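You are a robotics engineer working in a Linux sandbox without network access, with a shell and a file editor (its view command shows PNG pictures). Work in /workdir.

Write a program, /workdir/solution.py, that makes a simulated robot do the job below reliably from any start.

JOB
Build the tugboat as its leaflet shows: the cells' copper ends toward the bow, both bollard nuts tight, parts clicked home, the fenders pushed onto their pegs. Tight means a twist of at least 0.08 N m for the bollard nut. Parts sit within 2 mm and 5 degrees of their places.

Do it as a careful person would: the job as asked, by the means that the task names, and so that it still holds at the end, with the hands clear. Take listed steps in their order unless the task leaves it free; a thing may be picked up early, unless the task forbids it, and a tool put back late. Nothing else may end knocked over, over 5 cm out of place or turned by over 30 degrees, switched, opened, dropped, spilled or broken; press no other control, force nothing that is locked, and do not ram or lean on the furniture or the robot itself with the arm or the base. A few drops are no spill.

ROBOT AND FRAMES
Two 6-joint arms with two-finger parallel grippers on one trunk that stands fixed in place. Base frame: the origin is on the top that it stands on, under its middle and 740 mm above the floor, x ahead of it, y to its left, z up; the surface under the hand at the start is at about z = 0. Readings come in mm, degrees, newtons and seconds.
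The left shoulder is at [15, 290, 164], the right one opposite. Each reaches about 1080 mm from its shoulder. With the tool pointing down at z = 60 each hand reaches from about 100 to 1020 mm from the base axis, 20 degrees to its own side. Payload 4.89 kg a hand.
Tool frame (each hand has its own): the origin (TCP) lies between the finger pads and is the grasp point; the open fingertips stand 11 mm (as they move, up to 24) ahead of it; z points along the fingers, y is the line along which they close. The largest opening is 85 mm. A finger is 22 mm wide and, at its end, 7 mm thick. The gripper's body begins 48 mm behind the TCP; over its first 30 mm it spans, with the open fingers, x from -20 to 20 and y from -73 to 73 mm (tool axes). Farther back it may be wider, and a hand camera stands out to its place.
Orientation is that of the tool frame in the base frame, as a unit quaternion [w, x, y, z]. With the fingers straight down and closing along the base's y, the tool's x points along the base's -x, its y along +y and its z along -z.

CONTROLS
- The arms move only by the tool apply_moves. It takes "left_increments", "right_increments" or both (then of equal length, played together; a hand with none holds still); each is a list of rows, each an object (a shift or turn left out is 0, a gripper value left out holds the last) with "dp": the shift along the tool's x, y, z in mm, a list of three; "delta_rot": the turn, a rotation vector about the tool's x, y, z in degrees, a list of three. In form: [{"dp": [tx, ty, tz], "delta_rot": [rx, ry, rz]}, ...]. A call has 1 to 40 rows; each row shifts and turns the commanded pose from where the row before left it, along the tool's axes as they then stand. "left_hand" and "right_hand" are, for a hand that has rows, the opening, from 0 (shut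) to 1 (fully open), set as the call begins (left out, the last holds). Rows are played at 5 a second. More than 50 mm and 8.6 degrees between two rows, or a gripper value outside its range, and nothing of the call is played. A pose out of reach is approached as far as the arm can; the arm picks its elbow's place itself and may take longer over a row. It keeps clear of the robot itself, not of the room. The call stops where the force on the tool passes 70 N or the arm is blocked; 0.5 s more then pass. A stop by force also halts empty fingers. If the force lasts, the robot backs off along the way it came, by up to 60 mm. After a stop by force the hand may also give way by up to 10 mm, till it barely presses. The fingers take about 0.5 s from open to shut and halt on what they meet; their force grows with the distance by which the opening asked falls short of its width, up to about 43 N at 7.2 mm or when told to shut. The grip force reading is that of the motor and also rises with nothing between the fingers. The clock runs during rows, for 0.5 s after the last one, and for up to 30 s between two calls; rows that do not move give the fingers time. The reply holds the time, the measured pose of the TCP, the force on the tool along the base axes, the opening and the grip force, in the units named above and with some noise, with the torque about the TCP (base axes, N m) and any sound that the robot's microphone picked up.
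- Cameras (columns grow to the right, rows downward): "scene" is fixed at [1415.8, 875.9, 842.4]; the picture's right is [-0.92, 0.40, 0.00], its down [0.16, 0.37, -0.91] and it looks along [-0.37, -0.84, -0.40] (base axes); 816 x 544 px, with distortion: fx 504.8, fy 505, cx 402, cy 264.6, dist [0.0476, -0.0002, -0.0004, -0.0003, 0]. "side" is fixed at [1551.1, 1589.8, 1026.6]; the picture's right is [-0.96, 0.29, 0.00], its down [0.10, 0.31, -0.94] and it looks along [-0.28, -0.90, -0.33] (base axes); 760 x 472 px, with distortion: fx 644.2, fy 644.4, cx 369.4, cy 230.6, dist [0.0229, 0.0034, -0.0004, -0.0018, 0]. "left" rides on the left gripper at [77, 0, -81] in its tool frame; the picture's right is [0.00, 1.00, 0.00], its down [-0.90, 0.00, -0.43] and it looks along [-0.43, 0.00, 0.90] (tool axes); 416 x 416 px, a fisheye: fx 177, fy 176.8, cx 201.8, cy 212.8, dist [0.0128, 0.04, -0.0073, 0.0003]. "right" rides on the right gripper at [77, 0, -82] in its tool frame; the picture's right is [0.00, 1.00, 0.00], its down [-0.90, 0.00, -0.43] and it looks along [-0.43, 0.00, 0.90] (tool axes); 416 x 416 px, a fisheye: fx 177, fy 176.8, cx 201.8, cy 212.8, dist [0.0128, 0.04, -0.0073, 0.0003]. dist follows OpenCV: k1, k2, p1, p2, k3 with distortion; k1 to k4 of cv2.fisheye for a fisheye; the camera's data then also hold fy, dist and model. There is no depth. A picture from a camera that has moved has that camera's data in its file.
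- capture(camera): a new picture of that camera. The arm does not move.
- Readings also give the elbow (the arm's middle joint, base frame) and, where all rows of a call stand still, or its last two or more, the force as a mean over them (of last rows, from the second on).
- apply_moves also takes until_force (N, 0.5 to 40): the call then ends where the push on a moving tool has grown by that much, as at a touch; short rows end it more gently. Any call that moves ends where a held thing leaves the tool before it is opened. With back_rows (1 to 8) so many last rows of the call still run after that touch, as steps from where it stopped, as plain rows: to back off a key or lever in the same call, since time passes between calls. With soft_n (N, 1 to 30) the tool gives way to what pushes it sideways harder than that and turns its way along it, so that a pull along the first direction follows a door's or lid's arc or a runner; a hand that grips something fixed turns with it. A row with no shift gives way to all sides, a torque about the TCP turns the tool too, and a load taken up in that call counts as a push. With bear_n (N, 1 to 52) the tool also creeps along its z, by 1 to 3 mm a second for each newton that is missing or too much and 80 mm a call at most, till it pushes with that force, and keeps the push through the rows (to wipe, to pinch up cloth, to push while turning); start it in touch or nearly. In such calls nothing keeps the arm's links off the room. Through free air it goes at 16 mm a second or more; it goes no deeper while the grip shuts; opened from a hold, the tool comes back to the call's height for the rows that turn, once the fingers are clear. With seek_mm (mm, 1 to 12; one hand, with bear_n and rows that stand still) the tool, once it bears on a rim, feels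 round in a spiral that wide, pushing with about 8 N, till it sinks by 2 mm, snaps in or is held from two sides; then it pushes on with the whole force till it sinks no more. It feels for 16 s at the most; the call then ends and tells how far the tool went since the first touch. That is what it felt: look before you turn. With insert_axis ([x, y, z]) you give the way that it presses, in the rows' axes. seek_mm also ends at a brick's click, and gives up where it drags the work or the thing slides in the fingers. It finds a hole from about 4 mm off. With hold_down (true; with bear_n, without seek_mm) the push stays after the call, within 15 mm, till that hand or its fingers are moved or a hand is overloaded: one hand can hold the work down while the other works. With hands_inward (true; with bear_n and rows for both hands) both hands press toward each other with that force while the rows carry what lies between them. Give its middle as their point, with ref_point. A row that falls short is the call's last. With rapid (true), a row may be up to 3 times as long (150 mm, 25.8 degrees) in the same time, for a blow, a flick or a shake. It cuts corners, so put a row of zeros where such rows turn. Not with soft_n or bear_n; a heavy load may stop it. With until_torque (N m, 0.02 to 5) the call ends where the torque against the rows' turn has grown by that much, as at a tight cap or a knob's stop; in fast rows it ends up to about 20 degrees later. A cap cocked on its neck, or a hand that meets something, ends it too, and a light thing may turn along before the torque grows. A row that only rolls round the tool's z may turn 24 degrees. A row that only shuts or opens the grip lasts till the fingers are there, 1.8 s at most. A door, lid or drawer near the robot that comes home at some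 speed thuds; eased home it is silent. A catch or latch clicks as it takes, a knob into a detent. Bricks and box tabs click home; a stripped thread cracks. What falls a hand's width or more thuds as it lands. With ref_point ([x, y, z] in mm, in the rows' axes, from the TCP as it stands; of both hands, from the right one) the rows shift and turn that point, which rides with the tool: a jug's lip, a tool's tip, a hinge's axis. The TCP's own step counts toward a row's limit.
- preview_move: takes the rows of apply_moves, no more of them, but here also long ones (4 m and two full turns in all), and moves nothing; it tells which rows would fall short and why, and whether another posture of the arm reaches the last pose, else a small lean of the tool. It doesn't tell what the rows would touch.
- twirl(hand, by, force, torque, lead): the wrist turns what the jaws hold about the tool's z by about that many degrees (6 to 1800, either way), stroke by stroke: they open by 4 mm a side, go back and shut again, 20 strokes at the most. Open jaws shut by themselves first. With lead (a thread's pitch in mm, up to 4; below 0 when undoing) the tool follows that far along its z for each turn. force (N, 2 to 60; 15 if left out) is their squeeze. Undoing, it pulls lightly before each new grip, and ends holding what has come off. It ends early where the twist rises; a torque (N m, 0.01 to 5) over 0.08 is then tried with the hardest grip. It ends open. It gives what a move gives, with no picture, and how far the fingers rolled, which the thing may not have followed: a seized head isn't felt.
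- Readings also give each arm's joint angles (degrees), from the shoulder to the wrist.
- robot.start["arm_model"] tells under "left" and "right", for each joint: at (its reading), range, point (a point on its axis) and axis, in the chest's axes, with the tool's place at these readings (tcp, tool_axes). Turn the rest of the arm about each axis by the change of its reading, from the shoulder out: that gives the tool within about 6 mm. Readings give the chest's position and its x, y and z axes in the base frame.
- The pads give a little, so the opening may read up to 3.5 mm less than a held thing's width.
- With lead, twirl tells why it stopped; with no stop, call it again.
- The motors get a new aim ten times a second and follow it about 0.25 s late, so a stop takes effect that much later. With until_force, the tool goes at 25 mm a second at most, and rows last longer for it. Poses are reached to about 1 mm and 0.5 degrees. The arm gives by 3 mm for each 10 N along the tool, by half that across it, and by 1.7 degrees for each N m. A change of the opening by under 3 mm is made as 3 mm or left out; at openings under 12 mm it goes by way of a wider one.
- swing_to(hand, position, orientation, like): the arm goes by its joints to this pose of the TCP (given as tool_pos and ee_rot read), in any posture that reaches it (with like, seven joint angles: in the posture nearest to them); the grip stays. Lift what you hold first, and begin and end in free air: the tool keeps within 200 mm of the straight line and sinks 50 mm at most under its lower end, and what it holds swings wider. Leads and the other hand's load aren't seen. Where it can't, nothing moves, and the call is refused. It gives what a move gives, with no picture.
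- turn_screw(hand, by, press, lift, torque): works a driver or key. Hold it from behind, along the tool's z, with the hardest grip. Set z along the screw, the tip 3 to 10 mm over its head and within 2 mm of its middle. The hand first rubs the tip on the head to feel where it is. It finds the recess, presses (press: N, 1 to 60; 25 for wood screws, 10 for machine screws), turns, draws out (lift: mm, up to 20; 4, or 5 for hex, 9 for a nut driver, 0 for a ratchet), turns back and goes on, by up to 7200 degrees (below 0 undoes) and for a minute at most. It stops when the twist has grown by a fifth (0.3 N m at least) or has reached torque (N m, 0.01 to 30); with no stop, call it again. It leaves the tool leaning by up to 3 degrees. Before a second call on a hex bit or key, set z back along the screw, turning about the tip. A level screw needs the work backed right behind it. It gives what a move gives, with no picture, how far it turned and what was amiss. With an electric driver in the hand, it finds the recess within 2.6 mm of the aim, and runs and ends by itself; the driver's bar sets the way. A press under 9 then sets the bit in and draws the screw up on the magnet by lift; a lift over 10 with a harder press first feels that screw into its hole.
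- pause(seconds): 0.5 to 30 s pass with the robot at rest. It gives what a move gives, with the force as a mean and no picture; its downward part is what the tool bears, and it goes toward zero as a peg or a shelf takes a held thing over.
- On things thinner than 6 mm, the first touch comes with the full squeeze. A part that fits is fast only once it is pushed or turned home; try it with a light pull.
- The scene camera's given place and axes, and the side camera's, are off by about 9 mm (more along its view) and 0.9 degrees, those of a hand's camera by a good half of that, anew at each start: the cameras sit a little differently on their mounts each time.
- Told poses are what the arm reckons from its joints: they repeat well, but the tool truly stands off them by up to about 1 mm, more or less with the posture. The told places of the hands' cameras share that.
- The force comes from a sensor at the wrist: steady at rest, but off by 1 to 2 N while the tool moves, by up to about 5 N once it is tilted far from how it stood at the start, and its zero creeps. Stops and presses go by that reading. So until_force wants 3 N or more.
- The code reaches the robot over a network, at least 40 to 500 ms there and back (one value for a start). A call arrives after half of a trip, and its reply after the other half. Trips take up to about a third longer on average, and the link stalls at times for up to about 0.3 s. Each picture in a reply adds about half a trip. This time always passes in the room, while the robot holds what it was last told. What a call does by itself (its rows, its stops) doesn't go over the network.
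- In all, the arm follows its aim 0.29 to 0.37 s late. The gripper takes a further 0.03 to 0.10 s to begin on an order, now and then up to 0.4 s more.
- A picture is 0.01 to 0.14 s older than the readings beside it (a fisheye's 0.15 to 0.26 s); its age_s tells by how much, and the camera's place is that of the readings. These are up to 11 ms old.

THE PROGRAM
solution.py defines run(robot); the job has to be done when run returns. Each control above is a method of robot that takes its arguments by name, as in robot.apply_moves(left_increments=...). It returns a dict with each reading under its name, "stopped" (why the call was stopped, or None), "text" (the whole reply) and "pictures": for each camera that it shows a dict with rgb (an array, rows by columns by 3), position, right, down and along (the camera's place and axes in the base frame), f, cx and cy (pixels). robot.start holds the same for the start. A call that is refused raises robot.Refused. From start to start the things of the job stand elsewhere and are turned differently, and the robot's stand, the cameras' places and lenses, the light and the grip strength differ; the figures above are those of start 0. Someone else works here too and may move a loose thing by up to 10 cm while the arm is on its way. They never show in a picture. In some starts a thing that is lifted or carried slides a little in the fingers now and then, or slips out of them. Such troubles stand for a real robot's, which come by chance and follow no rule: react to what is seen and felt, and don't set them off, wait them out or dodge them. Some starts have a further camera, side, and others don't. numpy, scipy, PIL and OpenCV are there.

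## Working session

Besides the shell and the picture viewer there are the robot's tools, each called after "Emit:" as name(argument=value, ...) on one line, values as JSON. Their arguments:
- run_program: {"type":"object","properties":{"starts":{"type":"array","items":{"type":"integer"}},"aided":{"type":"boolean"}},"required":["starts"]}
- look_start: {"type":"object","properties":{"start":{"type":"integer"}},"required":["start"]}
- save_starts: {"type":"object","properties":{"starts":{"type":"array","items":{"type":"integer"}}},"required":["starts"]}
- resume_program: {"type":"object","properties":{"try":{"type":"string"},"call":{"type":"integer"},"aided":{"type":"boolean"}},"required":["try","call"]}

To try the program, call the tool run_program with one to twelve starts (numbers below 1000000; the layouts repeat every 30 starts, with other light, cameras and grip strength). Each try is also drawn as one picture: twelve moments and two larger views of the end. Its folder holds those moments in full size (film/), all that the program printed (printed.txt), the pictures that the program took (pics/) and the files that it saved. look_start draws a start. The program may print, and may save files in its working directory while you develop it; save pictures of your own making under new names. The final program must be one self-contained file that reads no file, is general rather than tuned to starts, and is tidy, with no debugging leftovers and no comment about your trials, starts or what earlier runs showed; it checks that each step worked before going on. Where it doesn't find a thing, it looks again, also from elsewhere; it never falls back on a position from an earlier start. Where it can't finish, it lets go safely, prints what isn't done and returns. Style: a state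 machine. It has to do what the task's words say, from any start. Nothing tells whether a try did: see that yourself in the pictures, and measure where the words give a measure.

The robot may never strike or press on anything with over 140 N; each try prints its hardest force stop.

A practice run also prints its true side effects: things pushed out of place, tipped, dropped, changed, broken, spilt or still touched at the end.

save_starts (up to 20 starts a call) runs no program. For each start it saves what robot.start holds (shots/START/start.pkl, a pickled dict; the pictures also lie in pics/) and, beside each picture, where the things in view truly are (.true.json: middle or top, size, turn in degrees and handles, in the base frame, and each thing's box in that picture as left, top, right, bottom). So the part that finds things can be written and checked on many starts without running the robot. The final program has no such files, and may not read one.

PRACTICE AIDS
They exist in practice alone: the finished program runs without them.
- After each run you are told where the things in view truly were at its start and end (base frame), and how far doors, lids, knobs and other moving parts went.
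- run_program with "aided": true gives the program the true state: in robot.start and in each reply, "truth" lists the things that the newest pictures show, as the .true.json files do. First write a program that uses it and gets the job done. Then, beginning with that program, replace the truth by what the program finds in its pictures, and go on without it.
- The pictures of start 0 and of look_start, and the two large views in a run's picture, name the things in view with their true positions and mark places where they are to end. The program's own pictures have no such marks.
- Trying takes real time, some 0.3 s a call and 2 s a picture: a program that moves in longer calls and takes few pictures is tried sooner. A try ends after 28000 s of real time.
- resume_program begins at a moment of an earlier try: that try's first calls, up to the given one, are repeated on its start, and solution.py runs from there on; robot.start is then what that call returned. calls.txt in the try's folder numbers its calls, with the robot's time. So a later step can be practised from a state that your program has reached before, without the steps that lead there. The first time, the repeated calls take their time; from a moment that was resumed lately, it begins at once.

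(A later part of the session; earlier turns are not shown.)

```bash
cd /workdir && cat src/00_head.py src/10_geom.py src/20_kit.py
```

```text
"""Build the kit tugboat as its leaflet shows.

The parts are found by fitting their shapes to pictures from the hand cameras. A state machine then
takes each part through look, pick, turn over where needed, seat and check, in the leaflet's order.
Lengths are in mm, angles in degrees, forces in N; poses are 4 x 4 matrices.
"""

import functools
import itertools
from collections import Counter
from dataclasses import dataclass, field

import cv2
import numpy as np
from scipy.optimize import least_squares
from scipy.spatial import ConvexHull
from scipy.spatial.distance import cdist
from scipy.spatial.transform import Rotation

# ---------------------------------------------------------------------------------------------
# Poses and solids
# ---------------------------------------------------------------------------------------------

EX, EY, EZ = np.eye(3)
(MAT, BENCH, WHITE, BLACK, YELLOW, RED, GREEN, COPPER, TAN, STEEL, BLUE, CREAM, GREY, WOOD, ANY,
 NOTHING) = range(16)


def unit(v):
    return v / np.maximum(np.linalg.norm(v, axis=-1, keepdims=True), 1e-12)


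def shift(x=0.0, y=0.0, z=0.0):
    pose = np.eye(4)
    pose[:3, 3] = x, y, z
    return pose


def raised(pose, by):
    return shift(z=by) @ pose


def turn(axis, degrees):
    pose = np.eye(4)
    pose[:3, :3] = Rotation.from_rotvec(np.asarray(axis, float) * degrees, degrees=True).as_matrix()
    return pose


def inverse(pose):
    out = np.eye(4)
    out[:3, :3] = pose[:3, :3].T
    out[:3, 3] = -pose[:3, :3].T @ pose[:3, 3]
    return out


def carry(pose, points):
    return np.asarray(points, float) @ pose[:3, :3].T + pose[:3, 3]


def spin(pose):
    """The rotation vector of a pose, in degrees."""
    return Rotation.from_matrix(pose[:3, :3]).as_rotvec(degrees=True)


def angle(a, b):
    """The angle between two directions."""
    return float(np.degrees(np.arccos(np.clip(unit(a) @ unit(b), -1, 1))))


def nudge(pose, step, about):
    """Shift a pose by step[:3] and turn it by step[3:] about a point, all in the outer frame."""
    return shift(*(about + step[:3])) @ turn(step[3:], 1) @ shift(*-about) @ pose


def heading(v):
    return float(np.degrees(np.arctan2(v[1], v[0])))


def wrap(degrees, period=360.0):
    return (degrees + period / 2) % period - period / 2


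class Solid:
    """A convex piece of one paint. Its lines are the edges that a picture may show."""

    def __init__(self, paint, corners, lines=(), rod=None):
        self.paint, self.lines, self.rod = paint, lines, rod
        self.corners = np.array(corners, float)
        self.hull = ConvexHull(self.corners)
        _, first = np.unique(np.round(self.hull.equations, 3) + 0.0, axis=0, return_index=True)
        self.planes = self.hull.equations[first]

    def moved(self, pose):
        rod = self.rod and (*carry(pose, self.rod[:2]), self.rod[2])
        return Solid(self.paint, carry(pose, self.corners), [carry(pose, l) for l in self.lines], rod)

    def skin(self, spacing):
        """Rows of a point of the surface, its outward normal, the area it stands for, its paint."""
        rows = []
        for plane in self.planes:
            face = self.corners[np.abs(self.corners @ plane[:3] + plane[3]) < 0.05]
            reach = np.linalg.norm(face[1:] - face[0], axis=1)
            u = unit(face[1 + reach.argmin()] - face[0])
            axes = np.array([u, np.cross(plane[:3], u)])
            flat = (face - face[0]) @ axes.T
            sizes = np.ptp(flat, axis=0)
            counts = np.maximum(1, np.round(sizes / spacing))
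            ticks = [lo + (np.arange(n) + 0.5) * size / n for lo, size, n in zip(flat.min(0), sizes, counts)]
            grid = face[0] + np.array(list(itertools.product(*ticks))) @ axes
            grid = grid[(grid @ self.planes[:, :3].T + self.planes[:, 3]).max(1) < 0.05]
            rest = [*plane[:3], np.prod(sizes / counts), self.paint]
            rows.append(np.hstack([grid, np.tile(rest, (len(grid), 1))]))
        return np.concatenate(rows)


def prism(paint, outline, lo, hi, axis=2, smooth=False, rod=None):
    """An outline swept along an axis. A smooth one shows no edges along its sides."""
    ends = [np.insert(np.array(outline, float), axis, level, axis=1) for level in (lo, hi)]
    lines = [np.vstack([end, end[:1]]) for end in ends]
    if not smooth:
        lines += [np.array(pair) for pair in zip(*ends)]
    return Solid(paint, np.vstack(ends), lines, rod)


def circle(middle, radius, sides, phase=0.0):
    steps = np.radians(phase + np.arange(sides) * 360 / sides)
    return np.array(middle, float) + radius * np.column_stack([np.cos(steps), np.sin(steps)])


def box(paint, x, y, z):
    return prism(paint, [(x[0], y[0]), (x[1], y[0]), (x[1], y[1]), (x[0], y[1])], *z)


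def rod(paint, radius, span, middle=(0, 0), axis=2):
    ends = [np.insert(np.array(middle, float), axis, level) for level in span]
    outline = circle(middle, radius * 1.012, 16)
    return prism(paint, outline, *span, axis, smooth=True, rod=(*ends, radius))


def cone(paint, radii, span):
    foot, top = (np.insert(circle((0, 0), radius * 1.012, 16), 2, level, axis=1) for radius, level in zip(radii, span))
    return Solid(paint, np.vstack([foot, top]), [np.vstack([top, top[:1]])])


def both(half):
    return -half, half


def along(line, spacing):
    """Evenly spread points of a polyline and its direction at each."""
    steps = np.diff(line, axis=0)
    marks = np.r_[0, np.cumsum(np.linalg.norm(steps, axis=1))]
    count = max(1, round(marks[-1] / spacing + 0.013))
    at = (np.arange(count) + 0.507) * marks[-1] / count
    leg = np.searchsorted(marks, at) - 1
    share = (at - marks[leg]) / (marks[leg + 1] - marks[leg])
    return line[leg] + steps[leg] * share[:, None], unit(steps[leg])


class Shape:
    """A rigid thing made of solids."""

    def __init__(self, solids, spacing=2.5):
        self.solids, self.spacing = solids, spacing
        self.planes = np.concatenate([s.planes for s in solids])
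        self.starts = np.cumsum([0] + [len(s.planes) for s in solids[:-1]])
        self.paints = np.array([s.paint for s in solids])
        self.corners = np.concatenate([s.corners for s in solids])
        self.middle = (self.corners.min(0) + self.corners.max(0)) / 2
        self.radius = np.linalg.norm(self.corners - self.middle, axis=1).max()
        edges = [along(line, spacing) for s in solids for line in s.lines]
        self.edge_points = np.concatenate([e[0] for e in edges] or [np.zeros((0, 3))])
        self.edge_ways = np.concatenate([e[1] for e in edges] or [np.zeros((0, 3))])
        self.rods = [(*along(np.array(s.rod[:2]), spacing), s.rod[2]) for s in solids if s.rod]

    def distance(self, points):
        """A lower bound on each point's distance from the shape; negative inside."""
        heights = points @ self.planes[:, :3].T + self.planes[:, 3]
        return np.maximum.reduceat(heights, self.starts, axis=1).min(1)

    def faces(self, points):
        """The number of the plane that each point of the surface lies in."""
        heights = points @ self.planes[:, :3].T + self.planes[:, 3]
        owners = np.searchsorted(self.starts, np.arange(len(self.planes)), side="right") - 1
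        inmost = np.maximum.reduceat(heights, self.starts, axis=1).argmin(1)
        return np.where(owners == inmost[:, None], heights, -np.inf).argmax(1)

    def cast(self, eye, rays):
        """How far each ray from the eye goes before it meets the shape, and the paint there."""
        if len(rays) > 1 and len(rays) * len(self.planes) > 3e5:
            halves = [self.cast(eye, half) for half in np.array_split(rays, 2)]
            return tuple(np.concatenate(pair) for pair in zip(*halves))
        heights = (self.planes[:, :3] @ eye + self.planes[:, 3]).astype(np.float32)
        slopes = rays.astype(np.float32) @ self.planes[:, :3].T.astype(np.float32)
        slopes[slopes == 0] = 1e-9
        meets = -heights / slopes
        enter = np.maximum.reduceat(np.where(slopes < 0, meets, -np.inf), self.starts, axis=1)
        leave = np.minimum.reduceat(np.where(slopes > 0, meets, np.inf), self.starts, axis=1)
        enter[(enter > leave) | (leave < 0)] = np.inf
        first = enter.argmin(1)
        depth = enter[np.arange(len(rays)), first]
        return depth, np.where(np.isfinite(depth), self.paints[first], NOTHING)

    def edges(self, eye):
        """Points and directions of all edges, with the limbs of the rods as seen from the eye."""
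        points, ways = [self.edge_points], [self.edge_ways]
        for spine, way, radius in self.rods:
            out = eye - spine[0]
            out = out - way[0] * (out @ way[0])
            lean = radius / max(np.linalg.norm(out), 1e-6)
            if lean < 0.9:
                side = np.cross(way[0], unit(out)) * np.sqrt(1 - lean ** 2)
                points += [spine + radius * (unit(out) * lean + sign * side) for sign in (1, -1)]
                ways += [way, way]
        return np.concatenate(points), np.concatenate(ways)

    def skin(self):
        """The rows of Solid.skin for the outer surface."""
        rows = np.concatenate([s.skin(1.5 * self.spacing) for s in self.solids])
        return rows[self.distance(rows[:, :3] + 0.1 * rows[:, 3:6]) > 0]

    def cloud(self):
        """Points all over the outside, to check for room."""
        return np.concatenate([self.skin[:, :3], self.edge_points, self.corners])


# ---------------------------------------------------------------------------------------------
# The shapes of the hand and the kit. The boat's x points to the bow, its y to port.
# ---------------------------------------------------------------------------------------------

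WIDEST = 85.0
MAT_TOP = 9.0
MAT_HALF = np.array([155.0, 320.0])
DECK_LINE = np.array([
    (-120, 3), (-118.5, 10), (-115.5, 19.7), (-110.5, 29), (-103.5, 36.4), (-94.5, 41.5),
    (-83.5, 45.4), (-69.5, 47.4), (-50, 48), (30, 47.6), (50.5, 44.6), (65.5, 40.5), (80.5, 33.8),
    (95.5, 24.3), (107.5, 13.9), (114, 6.5), (116.5, 1.5)])
FLOOR, RIM, DECK_TOP, CABIN_TOP = 6.0, 42.0, 47.0, 77.0
STUDS = (94.0, -102.0)
PEGS, PEG_LEVEL, PEG_END = (15.0, -45.0), 27.0, 62.0


def tip_lead(opening):
    """How far the fingertips stand ahead of the TCP at an opening."""
    return np.sqrt(57.5 ** 2 - (opening / 2 - 5.7) ** 2) - 33


@functools.lru_cache(maxsize=None)
def gripper(opening, margin=0.0):
    """The hand in the tool's frame, at a whole number of mm of opening."""
    tip, pad, m = tip_lead(opening), opening / 2, margin
    finger = [(pad - m, tip + m), (pad + 7.5 + m, tip + m), (pad + 11.5 + m, tip - 10),
              (pad + 12 + m, tip - 38), (pad - m, tip - 38)]
    links = [(pad + 1 - m, tip - 38), (pad + 13 + m, tip - 36), (pad + 33 + m, tip - 45),
             (70, -94), (7, -94), (7, -76)]
    solids = [box(BLACK, both(21 + m), both(38 + m), (-104, -48 + m)),
              rod(BLACK, 39 + m, (-205, -96)),
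              box(BLACK, (-55, -28), both(19), (-122, -80))]
    for side in (1, -1):
        solids += [prism(BLACK, np.array(finger) * (side, 1), *both(11 + m), axis=0),
                   prism(BLACK, np.array(links) * (side, 1), *both(20 + m), axis=0)]
    if not margin:
        camera = [(36, -128), (36, -116), (62, -92), (86, -81), (102, -107), (76, -120)]
        solids.append(prism(BLACK, camera, -16, 16, axis=1))
    return Shape(solids, 4.0)


def deck_outline(stern=0.0, bow=0.0, side=0.0):
    """The boat's outline, drawn in by so much at its stern, bow and sides."""
    x, y = np.vstack([DECK_LINE, DECK_LINE[::-1] * (1, -1)]).T
    return np.column_stack([x * (1 - np.where(x < 0, stern, bow) / 120), y * (1 - side / 48)])


def wall(paint, loops, shown):
    """A closed wall through loops of (outline, level); the first so many loops show as edges."""
    loops = [np.insert(outline, 2, level, axis=1) for outline, level in loops]
    pieces = [[loop[[k - 1, k]] for loop in loops] for k in range(len(loops[0]))]
    return [Solid(paint, np.vstack(piece), piece[:shown]) for piece in pieces]


def hull_solids(decked):
    outer, inner, floor = deck_outline(), deck_outline(4, 6, 4), deck_outline(10.6, 10.6, 8.1)
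    solids = [rod(STEEL, 2.5, (RIM, 58), (x, 0)) for x in STUDS]
    solids += [rod(BLUE, 5, span, (x, PEG_LEVEL), axis=1)
               for x in PEGS for span in ((44, PEG_END), (-PEG_END, -44))]
    if decked:
        corners = [np.insert(outer, 2, RIM, axis=1), np.insert(floor, 2, 0, axis=1)]
        return solids + [Solid(BLUE, np.vstack(corners))]
    solids += wall(BLUE, [(outer, RIM), (inner, RIM), (floor, FLOOR + 0.1),
                          ((outer + 2 * floor) / 3, FLOOR)], 3)
    solids += [Solid(BLUE, prism(BLUE, floor, 0, FLOOR).corners)]
    solids += [rod(BLUE, 5, (FLOOR, RIM), (x, 0)) for x in STUDS]
    for x in (34, 66):
        rings = [circle((x, 0), radius, 12) for radius in (10.6, 13.1)]
        solids += wall(BLUE, [(ring, level) for level in (13, FLOOR) for ring in rings], 2)
    solids += [box(BLUE, x, y, (FLOOR, 16.5)) for x, y in (
        ((-83.3, -81), both(13)), ((-55.3, -53), both(13)),
        ((-83.3, -53), (10.7, 13)), ((-83.3, -53), (-13, -10.7)))]
    solids += [box(BLACK, x, both(26), (FLOOR, top))
               for x, top in (((-46.6, -43.9), 22.8), ((-43.9, 7.6), 12.2), ((7.6, 10.7), 22.8))]
    return solids + [box(ANY, (x - 2.4, x + 2.4), (y - 1.5, y + 1.5), (12.2, 18.8))
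                     for x in (-37, 1) for y in (-24, -6, 6, 24)]


def mat_shape():
    """The mat, seen from the middle of its top, with the rests that are fixed on it."""
    solids = [box(MAT, *map(both, MAT_HALF), (-MAT_TOP, 0)),
              box(GREY, (-122, -48), (-276, -176), (0, 4)),
              box(GREY, (5, 75), (-268, -232), (0, 4)),
              rod(GREY, 14, (0, 4), (65, 268)), rod(GREY, 8, (4, 13.5), (65, 268)),
              rod(ANY, 3.5, (4, 13.6), (65, 268)),
              box(GREY, (84, 96), both(51), (0, 3))]
    solids += [box(GREY, x, (-276, -176), (4, 10)) for x in ((-122, -115.5), (-102.5, -67.5), (-54.5, -48))]
    solids += [Solid(GREY, box(GREY, (-122, -48), y, (4, 10)).corners)
               for y in ((-276, -270.5), (-241.5, -210.5), (-181.5, -176))]
    solids += [box(GREY, (x - 1.3, x + 1.3), (-268, -232), (4, 6.5)) for x in (9, 26, 54, 71)]
    solids += [box(GREY, (60, 120), (y - 4, y + 4), (0, 10)) for y in (-55, 55)]
    return Shape(solids, 5.0)


def octagon(a, b, cut):
    quarter = np.array([(a, b - cut), (a - cut, b)])
    half = np.vstack([quarter, quarter[::-1] * (-1, 1)])
    return np.vstack([half, -half])


@dataclass(eq=False)
class Kind:
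    """A sort of part.

    Its z is up on the boat; a round one is the same all round that axis. `downs` are the directions
    of its frame that may point down where it lies. A grip is a point between the fingers, the axis
    along which they close and the width there. `twins` are the turns that leave it the same.
    """
    name: str
    shape: Shape
    downs: list
    grips: list = ()
    round: bool = False
    twins: tuple = ()


UPRIGHT, UPENDED = (0, 0, -1), (0, 0, 1)
OVER, ABOUT = turn(EX, 180), turn(EZ, 180)

HULL = Kind("hull", Shape(hull_solids(False), 3.0), [UPRIGHT])
BENCHTOP = Kind("bench", Shape([
    Solid(BENCH, box(BENCH, (-700, 0), both(600), (-2, 0)).corners, [np.array([(0, -600, 0), (0, 600, 0)])]),
    Solid(WOOD, box(WOOD, (0, 200), both(600), (-2, -0.5)).corners)], 12.0), [UPRIGHT])
WORKMAT = Kind("mat", mat_shape(), [UPRIGHT])
LEAFLET = Kind("leaflet", Shape([prism(WHITE, [(0, 8), (-150.5, 265), (-153.5, 263), (-3, 6)], -210, 210, axis=1)],
                                10.0), [UPRIGHT])
SLUG = Kind("slug", Shape([rod(STEEL, 10, both(11))]), [UPRIGHT, (1, 0, 0)],
            [(0 * EZ, EY, 20), (6 * EZ, EY, 20), (0 * EZ, EZ, 22)], True, (OVER,))
CELL = Kind("cell", Shape([rod(GREEN, 7, (-25, 11)), rod(COPPER, 7, (11, 24)), rod(ANY, 2.5, (24, 25))]),
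            [(1, 0, 0)], [(0 * EZ, EY, 14), (0 * EZ, EZ, 50)], True)
MOTOR = Kind("motor", Shape([
    rod(RED, 3.1, (-18, -10), axis=0), rod(ANY, 1, (-10, -6), axis=0),
    prism(STEEL, octagon(10, 8, 2), -6, 13.6, axis=0),
    prism(CREAM, octagon(9.5, 7.5, 1), 13.6, 18, axis=0)], 2.0),
    [UPRIGHT, (0, 1, 0), (1, 0, 0)],
    [((4, 0, 4), EY, 20), ((4, 0, 0), EY, 20), ((0, 0, 0), EX, 36), ((4, 0, 0), EZ, 16)], twins=(OVER,))
DECK = Kind("deck", Shape([
    prism(TAN, deck_outline(), 0, 5, smooth=True), box(TAN, (-26, 50), both(24), (5, 14)),
    box(TAN, (-64, -52), both(8), (5, 9))] + [rod(ANY, 3, (-0.1, 5.1), (x, 0)) for x in STUDS], 3.5),
    [UPRIGHT], [((-2, 0, 12), EY, 48)])
NUT = Kind("nut", Shape([cone(BLACK, (9.05, 8), (7, 8.3)), rod(BLACK, 9.05, (-3.8, 7)), rod(BLACK, 6.6, (-8.4, -3.8)),
                         rod(ANY, 2.5, (-8.5, -4))], 2.0),
           [UPRIGHT, UPENDED, (1, 0, -0.05)], [(3 * EZ, EY, 19), (-EZ, EY, 19), (0 * EZ, EZ, 17)], True)
WINCH = Kind("winch", Shape([
    box(GREEN, both(10), both(15), (-12.5, -4)), rod(TAN, 6.4, both(12), (0, 4), axis=1),
    box(GREEN, both(8.7), (12, 15), (-4, 12.5)), box(GREEN, both(8.7), (-15, -12), (-4, 12.5)),
    box(ANY, both(6.5), both(8.5), (-12.6, -12))], 2.0),
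    [UPRIGHT, (1, 0, 0.07), UPENDED, (0, 1, 0)], [(0 * EZ, EY, 30), (-7 * EZ, EX, 20)], twins=(ABOUT,))
CABIN = Kind("cabin", Shape([
    box(WHITE, both(42), both(28), (-20, 10.3)), box(WHITE, (4, 34), both(17), (10.3, 15.5)),
    rod(WHITE, 7.5, (10.3, 19.5), (-25, 0))]
    + [rod(BLACK, 5, both(28.2), (x, -1.5), axis=1) for x in (-24, 0, 24)], 3.0),
    [UPRIGHT, (0, 1, 0), (0, -1, 0)], [(0 * EZ, EY, 56)])
STACK = Kind("smokestack", Shape([rod(YELLOW, 13, (-22, 16)), rod(YELLOW, 7.6, (16, 22)), rod(ANY, 8, (-22.1, -20))]),
             [UPRIGHT, (1, 0, 0)], [(0 * EZ, EY, 26), (8 * EZ, EY, 26), (0 * EZ, EZ, 44)], True)
WHEELHOUSE = Kind("wheelhouse", Shape([
    box(WHITE, both(19), both(21), (-17, 12.5)), box(WHITE, both(10), both(10), (12.5, 17)),
    box(BLACK, (-4, 14), both(21.2), (-1.5, 10.5))]
    + [box(BLACK, (18, 19.2), (y - 4.8, y + 4.8), (-1.5, 10.5)) for y in (-12, 0, 12)]),
    [UPRIGHT, (0, 1, 0), (0, -1, 0), (1, 0, 0), (-1, 0, 0)], [(2 * EZ, EY, 42), (2 * EZ, EX, 38)])
RING = Kind("stack ring", Shape([rod(BLACK, 13, both(5.7)), rod(ANY, 8.1, both(5.8))], 2.0),
            [UPRIGHT, (1, 0, 0)], [(2 * EZ, EY, 26)], True, (OVER,))
ROOF = Kind("roof", Shape([box(RED, both(23), both(23), (0, 9.3)), rod(RED, 6.5, (9.3, 17.5)),
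                           rod(ANY, 3.3, (9.3, 17.6))]),
            [UPRIGHT, (0.45, 0, 1)], [(7 * EZ, EY, 46)], twins=tuple(turn(EZ, 90 * k) for k in (1, 2, 3)))
MAST = Kind("mast", Shape([rod(WHITE, 3, (-33, -7)), rod(YELLOW, 7, both(7)), rod(WHITE, 2, (7, 22))], 2.0),
            [(1, 0, -0.15), (1, 0, 0)], [(0 * EZ, EY, 14), (-5.5 * EZ, EZ, 55)], True)
FENDER = Kind("fender", Shape([rod(BLACK, 14, both(3.5)), rod(BLACK, 12, both(5.5)), rod(ANY, 5.5, both(5.6))], 2.0),
              [(1, 0, 0), UPRIGHT], [(0 * EZ, EY, 28)], True, (OVER,))
ALIKE = ((DECK,), (CABIN,), (ROOF,), (STACK,), (WHEELHOUSE,), (CELL, WINCH), (MAST,),
         (FENDER, RING, NUT, MOTOR, SLUG))
RACK = [shift(x, y, 18) @ turn(EY, 90) for x in (-109, -61) for y in (-256, -196)]


@dataclass(eq=False)
class Seat:
    """A place on the boat: how deep the part goes in, how far the tool may lean, which way it goes."""
    name: str
    kind: Kind
    pose: np.ndarray
    entry: float
    lean: float = 10.0
    way: np.ndarray = field(default_factory=lambda: -EZ)


SEATS = [
    Seat("forward slug", SLUG, shift(66, 0, 17), 7),
    Seat("aft slug", SLUG, shift(34, 0, 17), 7),
    Seat("port cell", CELL, shift(-18.5, 15, 19) @ turn(EY, 90), 11),
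    Seat("starboard cell", CELL, shift(-18.5, -15, 19) @ turn(EY, 90), 11),
    Seat("motor", MOTOR, shift(-74, 0, 19.7), 5),
    Seat("deck", DECK, shift(0, 0, RIM), 16),
    *(Seat(f"{end} nut", NUT, shift(x, 0, 55.5), 11, 3) for end, x in zip(("bow", "stern"), STUDS)),
    Seat("winch", WINCH, shift(-58, 0, 59.5), 4),
    Seat("cabin", CABIN, shift(12, 0, 67), 9),
    Seat("smokestack", STACK, shift(-13, 0, 99), 9),
    Seat("wheelhouse", WHEELHOUSE, shift(31, 0, 94), 5),
    Seat("stack ring", RING, shift(-13, 0, 120.7), 6),
    Seat("roof", ROOF, shift(31, 0, 106.5), 5),
    Seat("mast", MAST, shift(31, 0, 149), 8, 55),
    *(Seat(f"{end} {side} fender", FENDER, shift(x, sign * 53.5, PEG_LEVEL) @ turn(EX, 90), 14, 30, -sign * EY)
      for side, sign in (("starboard", -1), ("port", 1)) for end, x in zip(("forward", "aft"), PEGS))]


def boat_with(seats):
    """The boat with these seats filled."""
    decked = any(seat.kind is DECK for seat in seats)
    shown = [seat for seat in seats if not (decked and seat.kind in (SLUG, CELL, MOTOR))]
    parts = [solid.moved(seat.pose) for seat in shown for solid in seat.kind.shape.solids]
    return Kind("boat", Shape(hull_solids(decked) + parts, 3.0), [UPRIGHT])
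```

```bash
cd /workdir && cat src/30_view.py
```

```text
# ---------------------------------------------------------------------------------------------
# Pictures, and fitting shapes to them
# ---------------------------------------------------------------------------------------------

# How the paints look under neutral light. A colour is given by its redness, its yellowness and its
# brightness against the surroundings; a paint by streaks: share, both ends, spread of tint and light.
LOOKS = {
    MAT: [(0.85, (-0.14, 0.09, -0.05), (-0.16, 0.09, 0.05), 0.018, 0.12),
          (0.15, (-0.09, 0.16, -0.1), (-0.2, 0.08, -0.3), 0.03, 0.25)],
    BENCH: [(0.7, (-0.01, 0.04, -0.05), (-0.02, 0.02, 0.08), 0.017, 0.12),
            (0.3, (-0.02, 0, -0.05), (0.08, 0.17, 0), 0.025, 0.18)],
    WHITE: [(0.5, (0, 0.05, 0.2), (0, 0, 0.9), 0.025, 0.2),
            (0.5, (0.06, 0.12, 0.3), (-0.05, 0.12, -0.3), 0.03, 0.2)],
    BLACK: [(0.6, (0.06, 0.07, -1.1), (0.02, 0.03, -0.5), 0.025, 0.35),
            (0.3, (-0.07, 0.08, -1.4), (-0.03, 0.07, -0.3), 0.08, 0.2),
            (0.15, (0.03, 0.05, -0.4), (0, 0.02, 0.5), 0.025, 0.3)],
    YELLOW: [(0.8, (0, 0.35, 0.3), (0.32, 1.11, -0.2), 0.045, 0.32),
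             (0.2, (-0.02, 0.08, 0.6), (0, 0.35, 0.3), 0.04, 0.3)],
    RED: [(1, (0.33, 0.22, -0.1), (1.37, 0.66, -0.12), 0.04, 0.3)],
    GREEN: [(1, (-0.3, 0.15, -0.09), (-0.75, 0.22, -0.35), 0.055, 0.3)],
    COPPER: [(1, (0.08, 0.28, -0.1), (0.64, 0.92, -0.36), 0.057, 0.33)],
    TAN: [(0.3, (0, 0, 0.55), (0, 0.2, 0.25), 0.03, 0.2),
          (0.7, (-0.04, 0.17, 0.2), (0.35, 0.6, -0.05), 0.03, 0.25)],
    STEEL: [(0.4, (0, 0, 0.9), (0.05, 0.1, 0), 0.03, 0.25),
            (0.6, (-0.19, 0.09, -0.65), (0.03, 0.05, -0.2), 0.035, 0.25)],
    BLUE: [(1, (-0.03, -0.2, 0.3), (-0.5, -1.17, -0.54), 0.045, 0.35)],
    CREAM: [(1, (-0.01, 0.04, 0.7), (0.02, 0.22, -0.3), 0.04, 0.2)],
    GREY: [(1, (0.01, 0.02, 0.6), (0.02, 0.04, -0.2), 0.025, 0.25)],
    WOOD: [(1, (0.2, 0.2, 0.1), (0.9, 0.7, -0.2), 0.15, 0.35)],
}
MAT_TINT = np.array([0.95, 1.11, 0.94])
COLOUR_AXES = (np.linspace(-1.5, 2.0, 141), np.linspace(-1.6, 1.3, 88), np.linspace(-1.8, 1.2, 16))


def streak(colours, start, end, tint, light):
    """The density, at these colours, of a paint that lies between two colours."""
    spread = np.array([tint, tint, light])
    way, off = np.subtract(end, start) / spread, (colours - start) / spread
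    off = off - np.clip(off @ way / (way @ way), 0, 1)[:, None] * way
    return (1 + (off ** 2).sum(1) / 6) ** -4.5 / spread.prod() / (1 + np.linalg.norm(way) / 2.7)


@functools.lru_cache(maxsize=None)
def densities():
    """For each paint, how common each colour is on it."""
    grid = np.stack(np.meshgrid(*COLOUR_AXES, indexing="ij"), -1).reshape(-1, 3)
    table = np.full((NOTHING + 1, len(grid)), 0.02, np.float32)
    for paint, streaks in LOOKS.items():
        table[paint] += sum(share * streak(grid, *rest) for share, *rest in streaks)
    table[ANY], table[NOTHING] = table[WHITE:ANY].max(0), table[:ANY].mean(0)
    return table


def sample(image, uv):
    """Bilinear values of an image at any array of pixel places."""
    flat = np.asarray(uv, np.float32).reshape(-1, 2)
    count = len(flat)
    rows = np.resize(flat, (count // 1024 + 1, 1024, 2)) if count else np.zeros((1, 1, 2), np.float32)
    values = cv2.remap(image, rows, None, cv2.INTER_LINEAR, borderMode=cv2.BORDER_REPLICATE)
    return values.reshape(-1, *image.shape[2:])[:count].reshape(*np.shape(uv)[:-1], *image.shape[2:])


def sureness(strength):
    return strength ** 2 / (strength ** 2 + 0.07 ** 2)


@dataclass(eq=False)
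class Camera:
    """What has been learnt about a hand camera: how it sits on its mount, and its colour cast."""
    mount: np.ndarray = field(default_factory=lambda: np.eye(4))
    cast: np.ndarray = field(default_factory=lambda: np.ones(3))


class View:
    """A picture from a hand camera, with the place it was taken from."""

    FIELD = 63.0
    WAYS = 8

    def __init__(self, picture, camera, tool, opening):
        self.rgb = np.asarray(picture["rgb"], np.uint8)
        self.focal = np.array([picture["f"], picture["fy"]])
        self.centre = np.array([picture["cx"], picture["cy"]])
        self.bend = np.array(picture["dist"], float)
        self.told = shift(*picture["position"])
        axes = np.column_stack([picture[key] for key in ("right", "down", "along")])
        self.told[:3, :3] = Rotation.from_matrix(axes).as_matrix()
        self.camera, self.tool, self.opening = camera, tool, round(min(opening, WIDEST))
        self.smooth = cv2.GaussianBlur(self.rgb.astype(np.float32), (0, 0), 0.6)
        self.level = cv2.GaussianBlur(self.smooth.mean(2), (0, 0), 2.0) + 25
        self.carried = [(gripper(self.opening, 0.5), tool)]
        self.layers, self.drawn = {}, None

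    @property
    def pose(self):
        return self.told @ self.camera.mount

    @property
    def eye(self):
        return self.pose[:3, 3]

    def _bent(self, theta):
        k, t2 = self.bend, theta * theta
        return theta * (1 + t2 * (k[0] + t2 * (k[1] + t2 * (k[2] + t2 * k[3]))))

    def pixels(self, points):
        pose = self.pose
        local = (points - pose[:3, 3]) @ pose[:3, :3]
        out = np.maximum(np.hypot(local[..., 0], local[..., 1]), 1e-9)
        scale = self._bent(np.minimum(np.arctan2(out, local[..., 2]), 1.6)) / out
        return local[..., :2] * scale[..., None] * self.focal + self.centre

    def flow(self, points):
        """The pixels of points, and how these move with each axis of space."""
        uv = self.pixels(points + np.vstack([np.zeros(3), 0.2 * np.eye(3)])[:, None])
        return uv[0], ((uv[1:] - uv[0]) / 0.2).transpose(1, 2, 0)

    def shows(self, points):
        """Which points lie in the lens's field and are not behind the gripper."""
        pose = self.pose
        inside = unit(points - pose[:3, 3]) @ pose[:3, 2] > np.cos(np.radians(self.FIELD))
        inside[inside] = ~hidden(points[inside], pose[:3, 3], *self.carried[0])
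        return inside

    def features(self):
        """Redness, yellowness and brightness against the surroundings, for each pixel."""
        whiteness = np.clip((self.smooth.min(2, keepdims=True) - 215) / 35, 0, 1)
        rgb = self.smooth / (self.camera.cast.astype(np.float32) ** (1 - whiteness))
        grey = rgb.mean(2) + 8
        small = cv2.resize(np.minimum(grey, 255).astype(np.uint8), None, fx=0.25, fy=0.25)
        around = cv2.resize(cv2.medianBlur(small, 21), grey.shape[::-1])
        brightness = np.log(grey / np.maximum(around, 8)) + 0.35 * whiteness[..., 0] ** 2
        red, green, blue = rgb.transpose(2, 0, 1)
        return (red - green) / grey, ((red + green) / 2 - blue) / grey, brightness

    def colours(self):
        """Each pixel's column in the table of densities."""
        index = 0
        for values, axis in zip(self.features(), COLOUR_AXES):
            cell = np.clip(np.rint((values - axis[0]) / (axis[1] - axis[0])), 0, len(axis) - 1)
            index = index * len(axis) + cell.astype(np.int32)
        return index.ravel()

    def ridges(self):
        """For each of a few directions and each pixel, how surely an edge is crossed there."""
        du, dv = (cv2.Sobel(self.smooth, cv2.CV_32F, *d, scale=0.125) for d in ((1, 0), (0, 1)))
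        uu, uv, vv = ((a * b).sum(2) for a, b in ((du, du), (du, dv), (dv, dv)))
        maps = []
        for c, s in circle((0, 0), 1, 2 * self.WAYS)[:self.WAYS].astype(np.float32):
            over = np.maximum(c * c * uu + 2 * c * s * uv + s * s * vv, 0)
            steep = np.sqrt(over) - 0.8 * np.sqrt(np.maximum(uu + vv - over, 0))
            maps.append((255 * sureness(np.maximum(steep, 0) / self.level)).astype(np.uint8).ravel())
        return np.array(maps)

    def rays(self):
        """The directions, in the camera's frame, of every other pixel of every other row."""
        v, u = np.mgrid[:self.level.shape[0]:2, :self.level.shape[1]:2] + 0.5
        flat = (np.column_stack([u.ravel(), v.ravel()]) - self.centre) / self.focal
        thetas = np.linspace(0, 1.5, 100)
        theta = np.interp(np.linalg.norm(flat, axis=1), self._bent(thetas), thetas)[:, None]
        return np.hstack([unit(flat) * np.sin(theta), np.cos(theta)]).astype(np.float32)

    def backdrop(self, others):
        """For each pixel, how far off the known (shape, pose) pairs are, and their paint."""
        others = [*others, *self.carried]
        keys = [(shape, (inverse(pose) @ self.pose).tobytes()) for shape, pose in others]
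        if self.drawn is None or self.drawn[0] != keys:
            depths, paints = np.full(len(self.rays), np.inf, np.float32), np.full(len(self.rays), NOTHING, np.uint8)
            for key, (shape, pose) in zip(keys, others):
                if key not in self.layers:
                    depth, paint = sight(np.zeros(3), self.rays, [(shape, inverse(self.pose) @ pose)])
                    met = np.flatnonzero(np.isfinite(depth)).astype(np.int32)
                    self.layers[key] = met, depth[met].astype(np.float32), paint[met].astype(np.uint8)
                met, depth, paint = self.layers[key]
                first = depth < depths[met]
                depths[met[first]], paints[met[first]] = depth[first], paint[first]
            rows, columns = self.level.shape
            self.drawn = keys, *(a.reshape(rows // 2, columns // 2).repeat(2, 0).repeat(2, 1).ravel()
                                 for a in (depths, paints))
        return self.drawn[1:]

    def sees(self, points, others):
        """Which points are shown and not behind any of the known things."""
        depths = self.backdrop(others)[0][self.cells(self.pixels(points))]
        return self.shows(points) & (depths > np.linalg.norm(points - self.eye, axis=1) - 4)

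    def odds(self, paints, cells, others):
        """How much the pixels speak for these paints rather than for what is known to be there."""
        table, colours = densities(), self.colours[cells]
        otherwise = 0.7 * table[self.backdrop(others)[1][cells], colours] + 0.3 * table[NOTHING, colours]
        return np.log(np.minimum(table[paints, colours] / otherwise, 12) + 0.1)

    def cells(self, uv):
        """Flat indices of the nearest pixels."""
        rows, columns = self.level.shape
        whole = (uv + 0.5).astype(np.int32)
        return np.clip(whole[..., 1], 0, rows - 1) * columns + np.clip(whole[..., 0], 0, columns - 1)

    def find_edges(self, uv, across, reach):
        """How far along its normal the picture's edge lies from each pixel, and how sure that is."""
        steps = np.arange(-reach - 1.5, reach + 1.6, 0.5)
        places = uv[:, None] + across[:, None] * steps[:, None]
        beside = np.column_stack([across[:, 1], -across[:, 0]])[:, None]
        left, middle, right = (sample(self.smooth, places + k * beside) for k in (-1, 0, 1))
        profile = (left + 2 * middle + right) / 4
        over = np.linalg.norm(profile[:, 4:] - profile[:, :-4], axis=-1) / 2
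        steep = np.maximum(over - 0.3 * np.linalg.norm(right - left, axis=-1)[:, 2:-2], 0)
        peak = (steep[:, 1:-1] >= steep[:, :-2]) & (steep[:, 1:-1] > steep[:, 2:])
        strength = steep[:, 1:-1] / sample(self.level, uv)[:, None]
        merit = peak * np.sqrt(strength) * np.exp(-0.5 * (steps[3:-3] / (0.7 * reach)) ** 2)
        best, rows = merit.argmax(1), np.arange(len(uv))
        before, at, after = (steep[rows, best + k] for k in range(3))
        fine = 0.5 * (before - after) / np.minimum(before - 2 * at + after, -1e-6)
        return steps[best + 3] + 0.5 * np.clip(fine, -1, 1), peak[rows, best] * sureness(strength[rows, best])


def sight(eye, rays, others):
    """How far each ray goes before it meets one of some (shape, pose) pairs, and the paint there."""
    depths, paints = np.full(len(rays), np.inf), np.full(len(rays), NOTHING)
    for shape, pose in others:
        middle = carry(pose, shape.middle) - eye
        near = np.flatnonzero(middle @ middle - np.maximum(rays @ middle, 0) ** 2 < shape.radius ** 2)
        if len(near):
            depth, paint = shape.cast(carry(inverse(pose), eye), rays[near] @ pose[:3, :3])
            first = depth < depths[near]
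            depths[near[first]], paints[near[first]] = depth[first], paint[first]
    return depths, paints


def hidden(points, eye, shape, pose):
    return sight(eye, unit(points - eye), [(shape, pose)])[0] < np.linalg.norm(points - eye, axis=1) - 1.5


class Outline:
    """The edge points of a placed shape that a view shows."""

    def __init__(self, shape, pose, view, others=()):
        eye = carry(inverse(pose), view.eye)
        points, ways = shape.edges(eye)
        beside = np.cross(ways, unit(points - eye))
        both_sides = points + 0.45 * unit(beside) * np.array([1, -1])[:, None, None]
        depth, paints = (a.reshape(2, -1) for a in shape.cast(eye, unit(both_sides.reshape(-1, 3) - eye)))
        seen = depth.max(0) > np.linalg.norm(points - eye, axis=1) - 0.7
        seen &= np.linalg.norm(beside, axis=1) > 0.25
        seen[seen] = view.sees(carry(pose, points[seen]), others)
        self.index = np.flatnonzero(seen)
        self.points = carry(pose, points[seen])
        self.uv, self.flow = view.flow(self.points)
        way = np.einsum("nij,nj->ni", self.flow, ways[seen] @ pose[:3, :3].T)
        self.length = np.linalg.norm(way, axis=1) * shape.spacing
        self.across = unit(way[:, ::-1] * (1, -1))
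        self.contrast = paints[0, seen] != paints[1, seen]

    def equations(self, view, reach, about):
        """Rows, pixel errors and weights that tie a small motion about a point to the picture."""
        error, sure = view.find_edges(self.uv, self.across, reach)
        gradient = np.einsum("ni,nij->nj", self.across, self.flow)
        rows = np.hstack([gradient, np.radians(np.cross(self.points - about, gradient))])
        return rows, error, sure * np.where(self.contrast, 1.0, 0.35) / (1 + (error / (0.3 * reach)) ** 2)


def displaced(uv, flow, levers, steps):
    """The pixels of points after each of many small motions."""
    motion = np.concatenate([flow, np.radians(np.cross(levers[:, None], flow))], axis=2)
    moves = steps.astype(np.float32) @ motion.reshape(-1, 6).T.astype(np.float32)
    return uv.astype(np.float32) + moves.reshape(len(steps), -1, 2)


def scores(shape, pose, views, steps=np.zeros((1, 6)), others=()):
    """How well the pictures bear out a shape after each small step, and the most they could."""
    about = carry(pose, shape.middle)
    total, most = np.zeros(len(steps)), 0.0
    for view in views:
        edge = Outline(shape, pose, view, others)
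        cells = view.cells(displaced(edge.uv, edge.flow, edge.points - about, steps))
        way = np.rint(np.arctan2(edge.across[:, 1], edge.across[:, 0]) / np.pi * view.WAYS).astype(int)
        weight, bar = edge.length * np.where(edge.contrast, 1, 0.5), np.where(edge.contrast, 0.4, 0.25)
        total += (view.ridges[way % view.WAYS, cells] / np.float32(255) - bar) @ weight
        most += (1 - bar) @ weight

        eye = carry(inverse(pose), view.eye)
        skin = shape.skin[((eye - shape.skin[:, :3]) * shape.skin[:, 3:6]).sum(1) > 0]
        thinning = 1 + len(skin) // 400
        skin = skin[::thinning]
        points = carry(pose, skin[:, :3])
        seen = view.sees(points, others) & ~hidden(points, view.eye, shape, pose) & (skin[:, 7] != ANY)
        skin, points = skin[seen], points[seen]
        uv, flow = view.flow(points)
        normals = skin[:, 3:6] @ pose[:3, :3].T
        pixels = np.abs((np.cross(flow[:, 0], flow[:, 1]) * normals).sum(1)) * skin[:, 6] * thinning
        cells = view.cells(displaced(uv, flow, points - about, steps))
        pixels *= min(0.1, 0.3 * edge.length.sum() / (pixels.sum() + 1))
        total += view.odds(skin[:, 7].astype(int), cells, others) @ pixels
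        most += 2 * pixels.sum()
    return total, most


def blotchiness(shape, pose, views, middle, reach, others):
    """How uneven the pictures' colours are within each face of a placed shape, and in the ground round it."""
    disc = np.array([uv for uv in itertools.product(np.linspace(-reach, reach, 64), repeat=2) if np.hypot(*uv) < reach])
    total = 0.0
    for view in views:
        sideways = unit(np.cross(middle - view.eye, view.pose[:3, 1]))
        points = middle + disc @ np.array([sideways, np.cross(unit(middle - view.eye), sideways)])
        points = points[view.shows(points)]
        uv, eye, rays = view.pixels(points), carry(inverse(pose), view.eye), unit(points - view.eye) @ pose[:3, :3]
        behind, labels = (layer[view.cells(uv)] for layer in view.backdrop(others))
        depths, labels = shape.cast(eye, rays)[0], labels.astype(int)
        met = depths < behind + 4
        labels[met] = NOTHING + 1 + shape.faces(eye + rays[met] * depths[met, None])
        colours = np.log(sample(view.smooth, uv) + 15)
        colours += 6 * (colours - colours.mean(1, keepdims=True))
        means = np.column_stack([np.bincount(labels, channel) / np.bincount(labels).clip(1) for channel in colours.T])
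        total += np.log(np.linalg.norm(colours - means[labels], axis=1).sum() + 1)
    return total


def fit(shape, pose, views, slack, others=(), reaches=(2.5, 2, 1.5), axes=np.eye(3)):
    """Draw a pose onto the pictures' edges. Slack is how far it may go along and about the axes."""
    frame = np.kron(np.eye(2), axes)
    prior = frame @ np.diag(3 / np.square(slack)) @ frame.T
    gone = np.zeros(6)
    for reach in reaches:
        about = carry(pose, shape.middle)
        normal, pull = prior.copy(), -prior @ gone
        for view in views:
            rows, error, weight = Outline(shape, pose, view, others).equations(view, reach, about)
            normal += (rows.T * weight) @ rows
            pull += rows.T @ (weight * error)
        step = np.linalg.solve(normal, pull)
        pose, gone = nudge(pose, step, about), gone + step
    return pose


def climb(shape, pose, views, spread, others=(), rounds=5, cost=None, axes=np.eye(3)):
    """Search round a pose, ever more finely, for the one that the pictures bear out best."""
    dice = np.random.default_rng(0)
    for level in range(rounds):
        throws = dice.normal(size=(400, 6)) * (dice.random((400, 6)) < 0.7) * np.sign(spread)
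        throws[0] = 0
        steps = (throws * spread * 0.65 ** level) @ np.kron(np.eye(2), axes.T)
        total, most = scores(shape, pose, views, steps, others)
        if cost:
            total = total - most * cost(pose, steps)
        best = np.argsort(-total)[:8]
        alike = best[(np.abs(throws[best] - throws[best[0]]) <= 1.5).all(1)]
        pose = nudge(pose, steps[alike].mean(0), carry(pose, shape.middle))
    return pose


def calibrate(shape, pose, views):
    """Correct a camera's mount from its views of a standing thing, and return that thing's pose."""
    camera, about = views[0].camera, carry(pose, shape.middle)
    slack = np.array([20, 20, 0.3, 0.02, 0.02, 10, 6, 6, 6, 1, 1, 1])
    marks = shape.corners[::20]
    seen = [climb(shape, pose, [view], [8, 8, 5, 1, 1, 1.5], rounds=7) for view in views]
    pixels = np.array([view.pixels(carry(place, marks)) for view, place in zip(views, seen)])

    def misses(step):
        camera.mount = nudge(np.eye(4), step[6:], np.zeros(3))
        points = carry(nudge(pose, step[:6], about), marks)
        return np.append(np.array([view.pixels(points) for view in views]) - pixels, step / slack)

    gone = least_squares(misses, np.zeros(12), loss="soft_l1", x_scale=slack).x
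    misses(gone)
    pose = nudge(pose, gone[:6], about)
    prior = np.diag(3 / slack ** 2)
    for reach in (4, 3, 2.5, 2, 2, 1.5, 1.5):
        about = carry(pose, shape.middle)
        normal, pull = prior.copy(), -prior @ gone
        for view in views:
            rows, error, weight = Outline(shape, pose, view).equations(view, reach, about)
            from_eye = rows[:, 3:] + np.radians(np.cross(about - view.eye, rows[:, :3]))
            rows = np.hstack([rows, -rows[:, :3] @ view.pose[:3, :3], -from_eye @ view.pose[:3, :3]])
            normal += (rows.T * weight) @ rows
            pull += rows.T @ (weight * error)
        step = np.linalg.solve(normal, pull)
        pose, gone = nudge(pose, step[:6], about), gone + step
        camera.mount = camera.mount @ nudge(np.eye(4), step[6:], np.zeros(3))
    return pose
```

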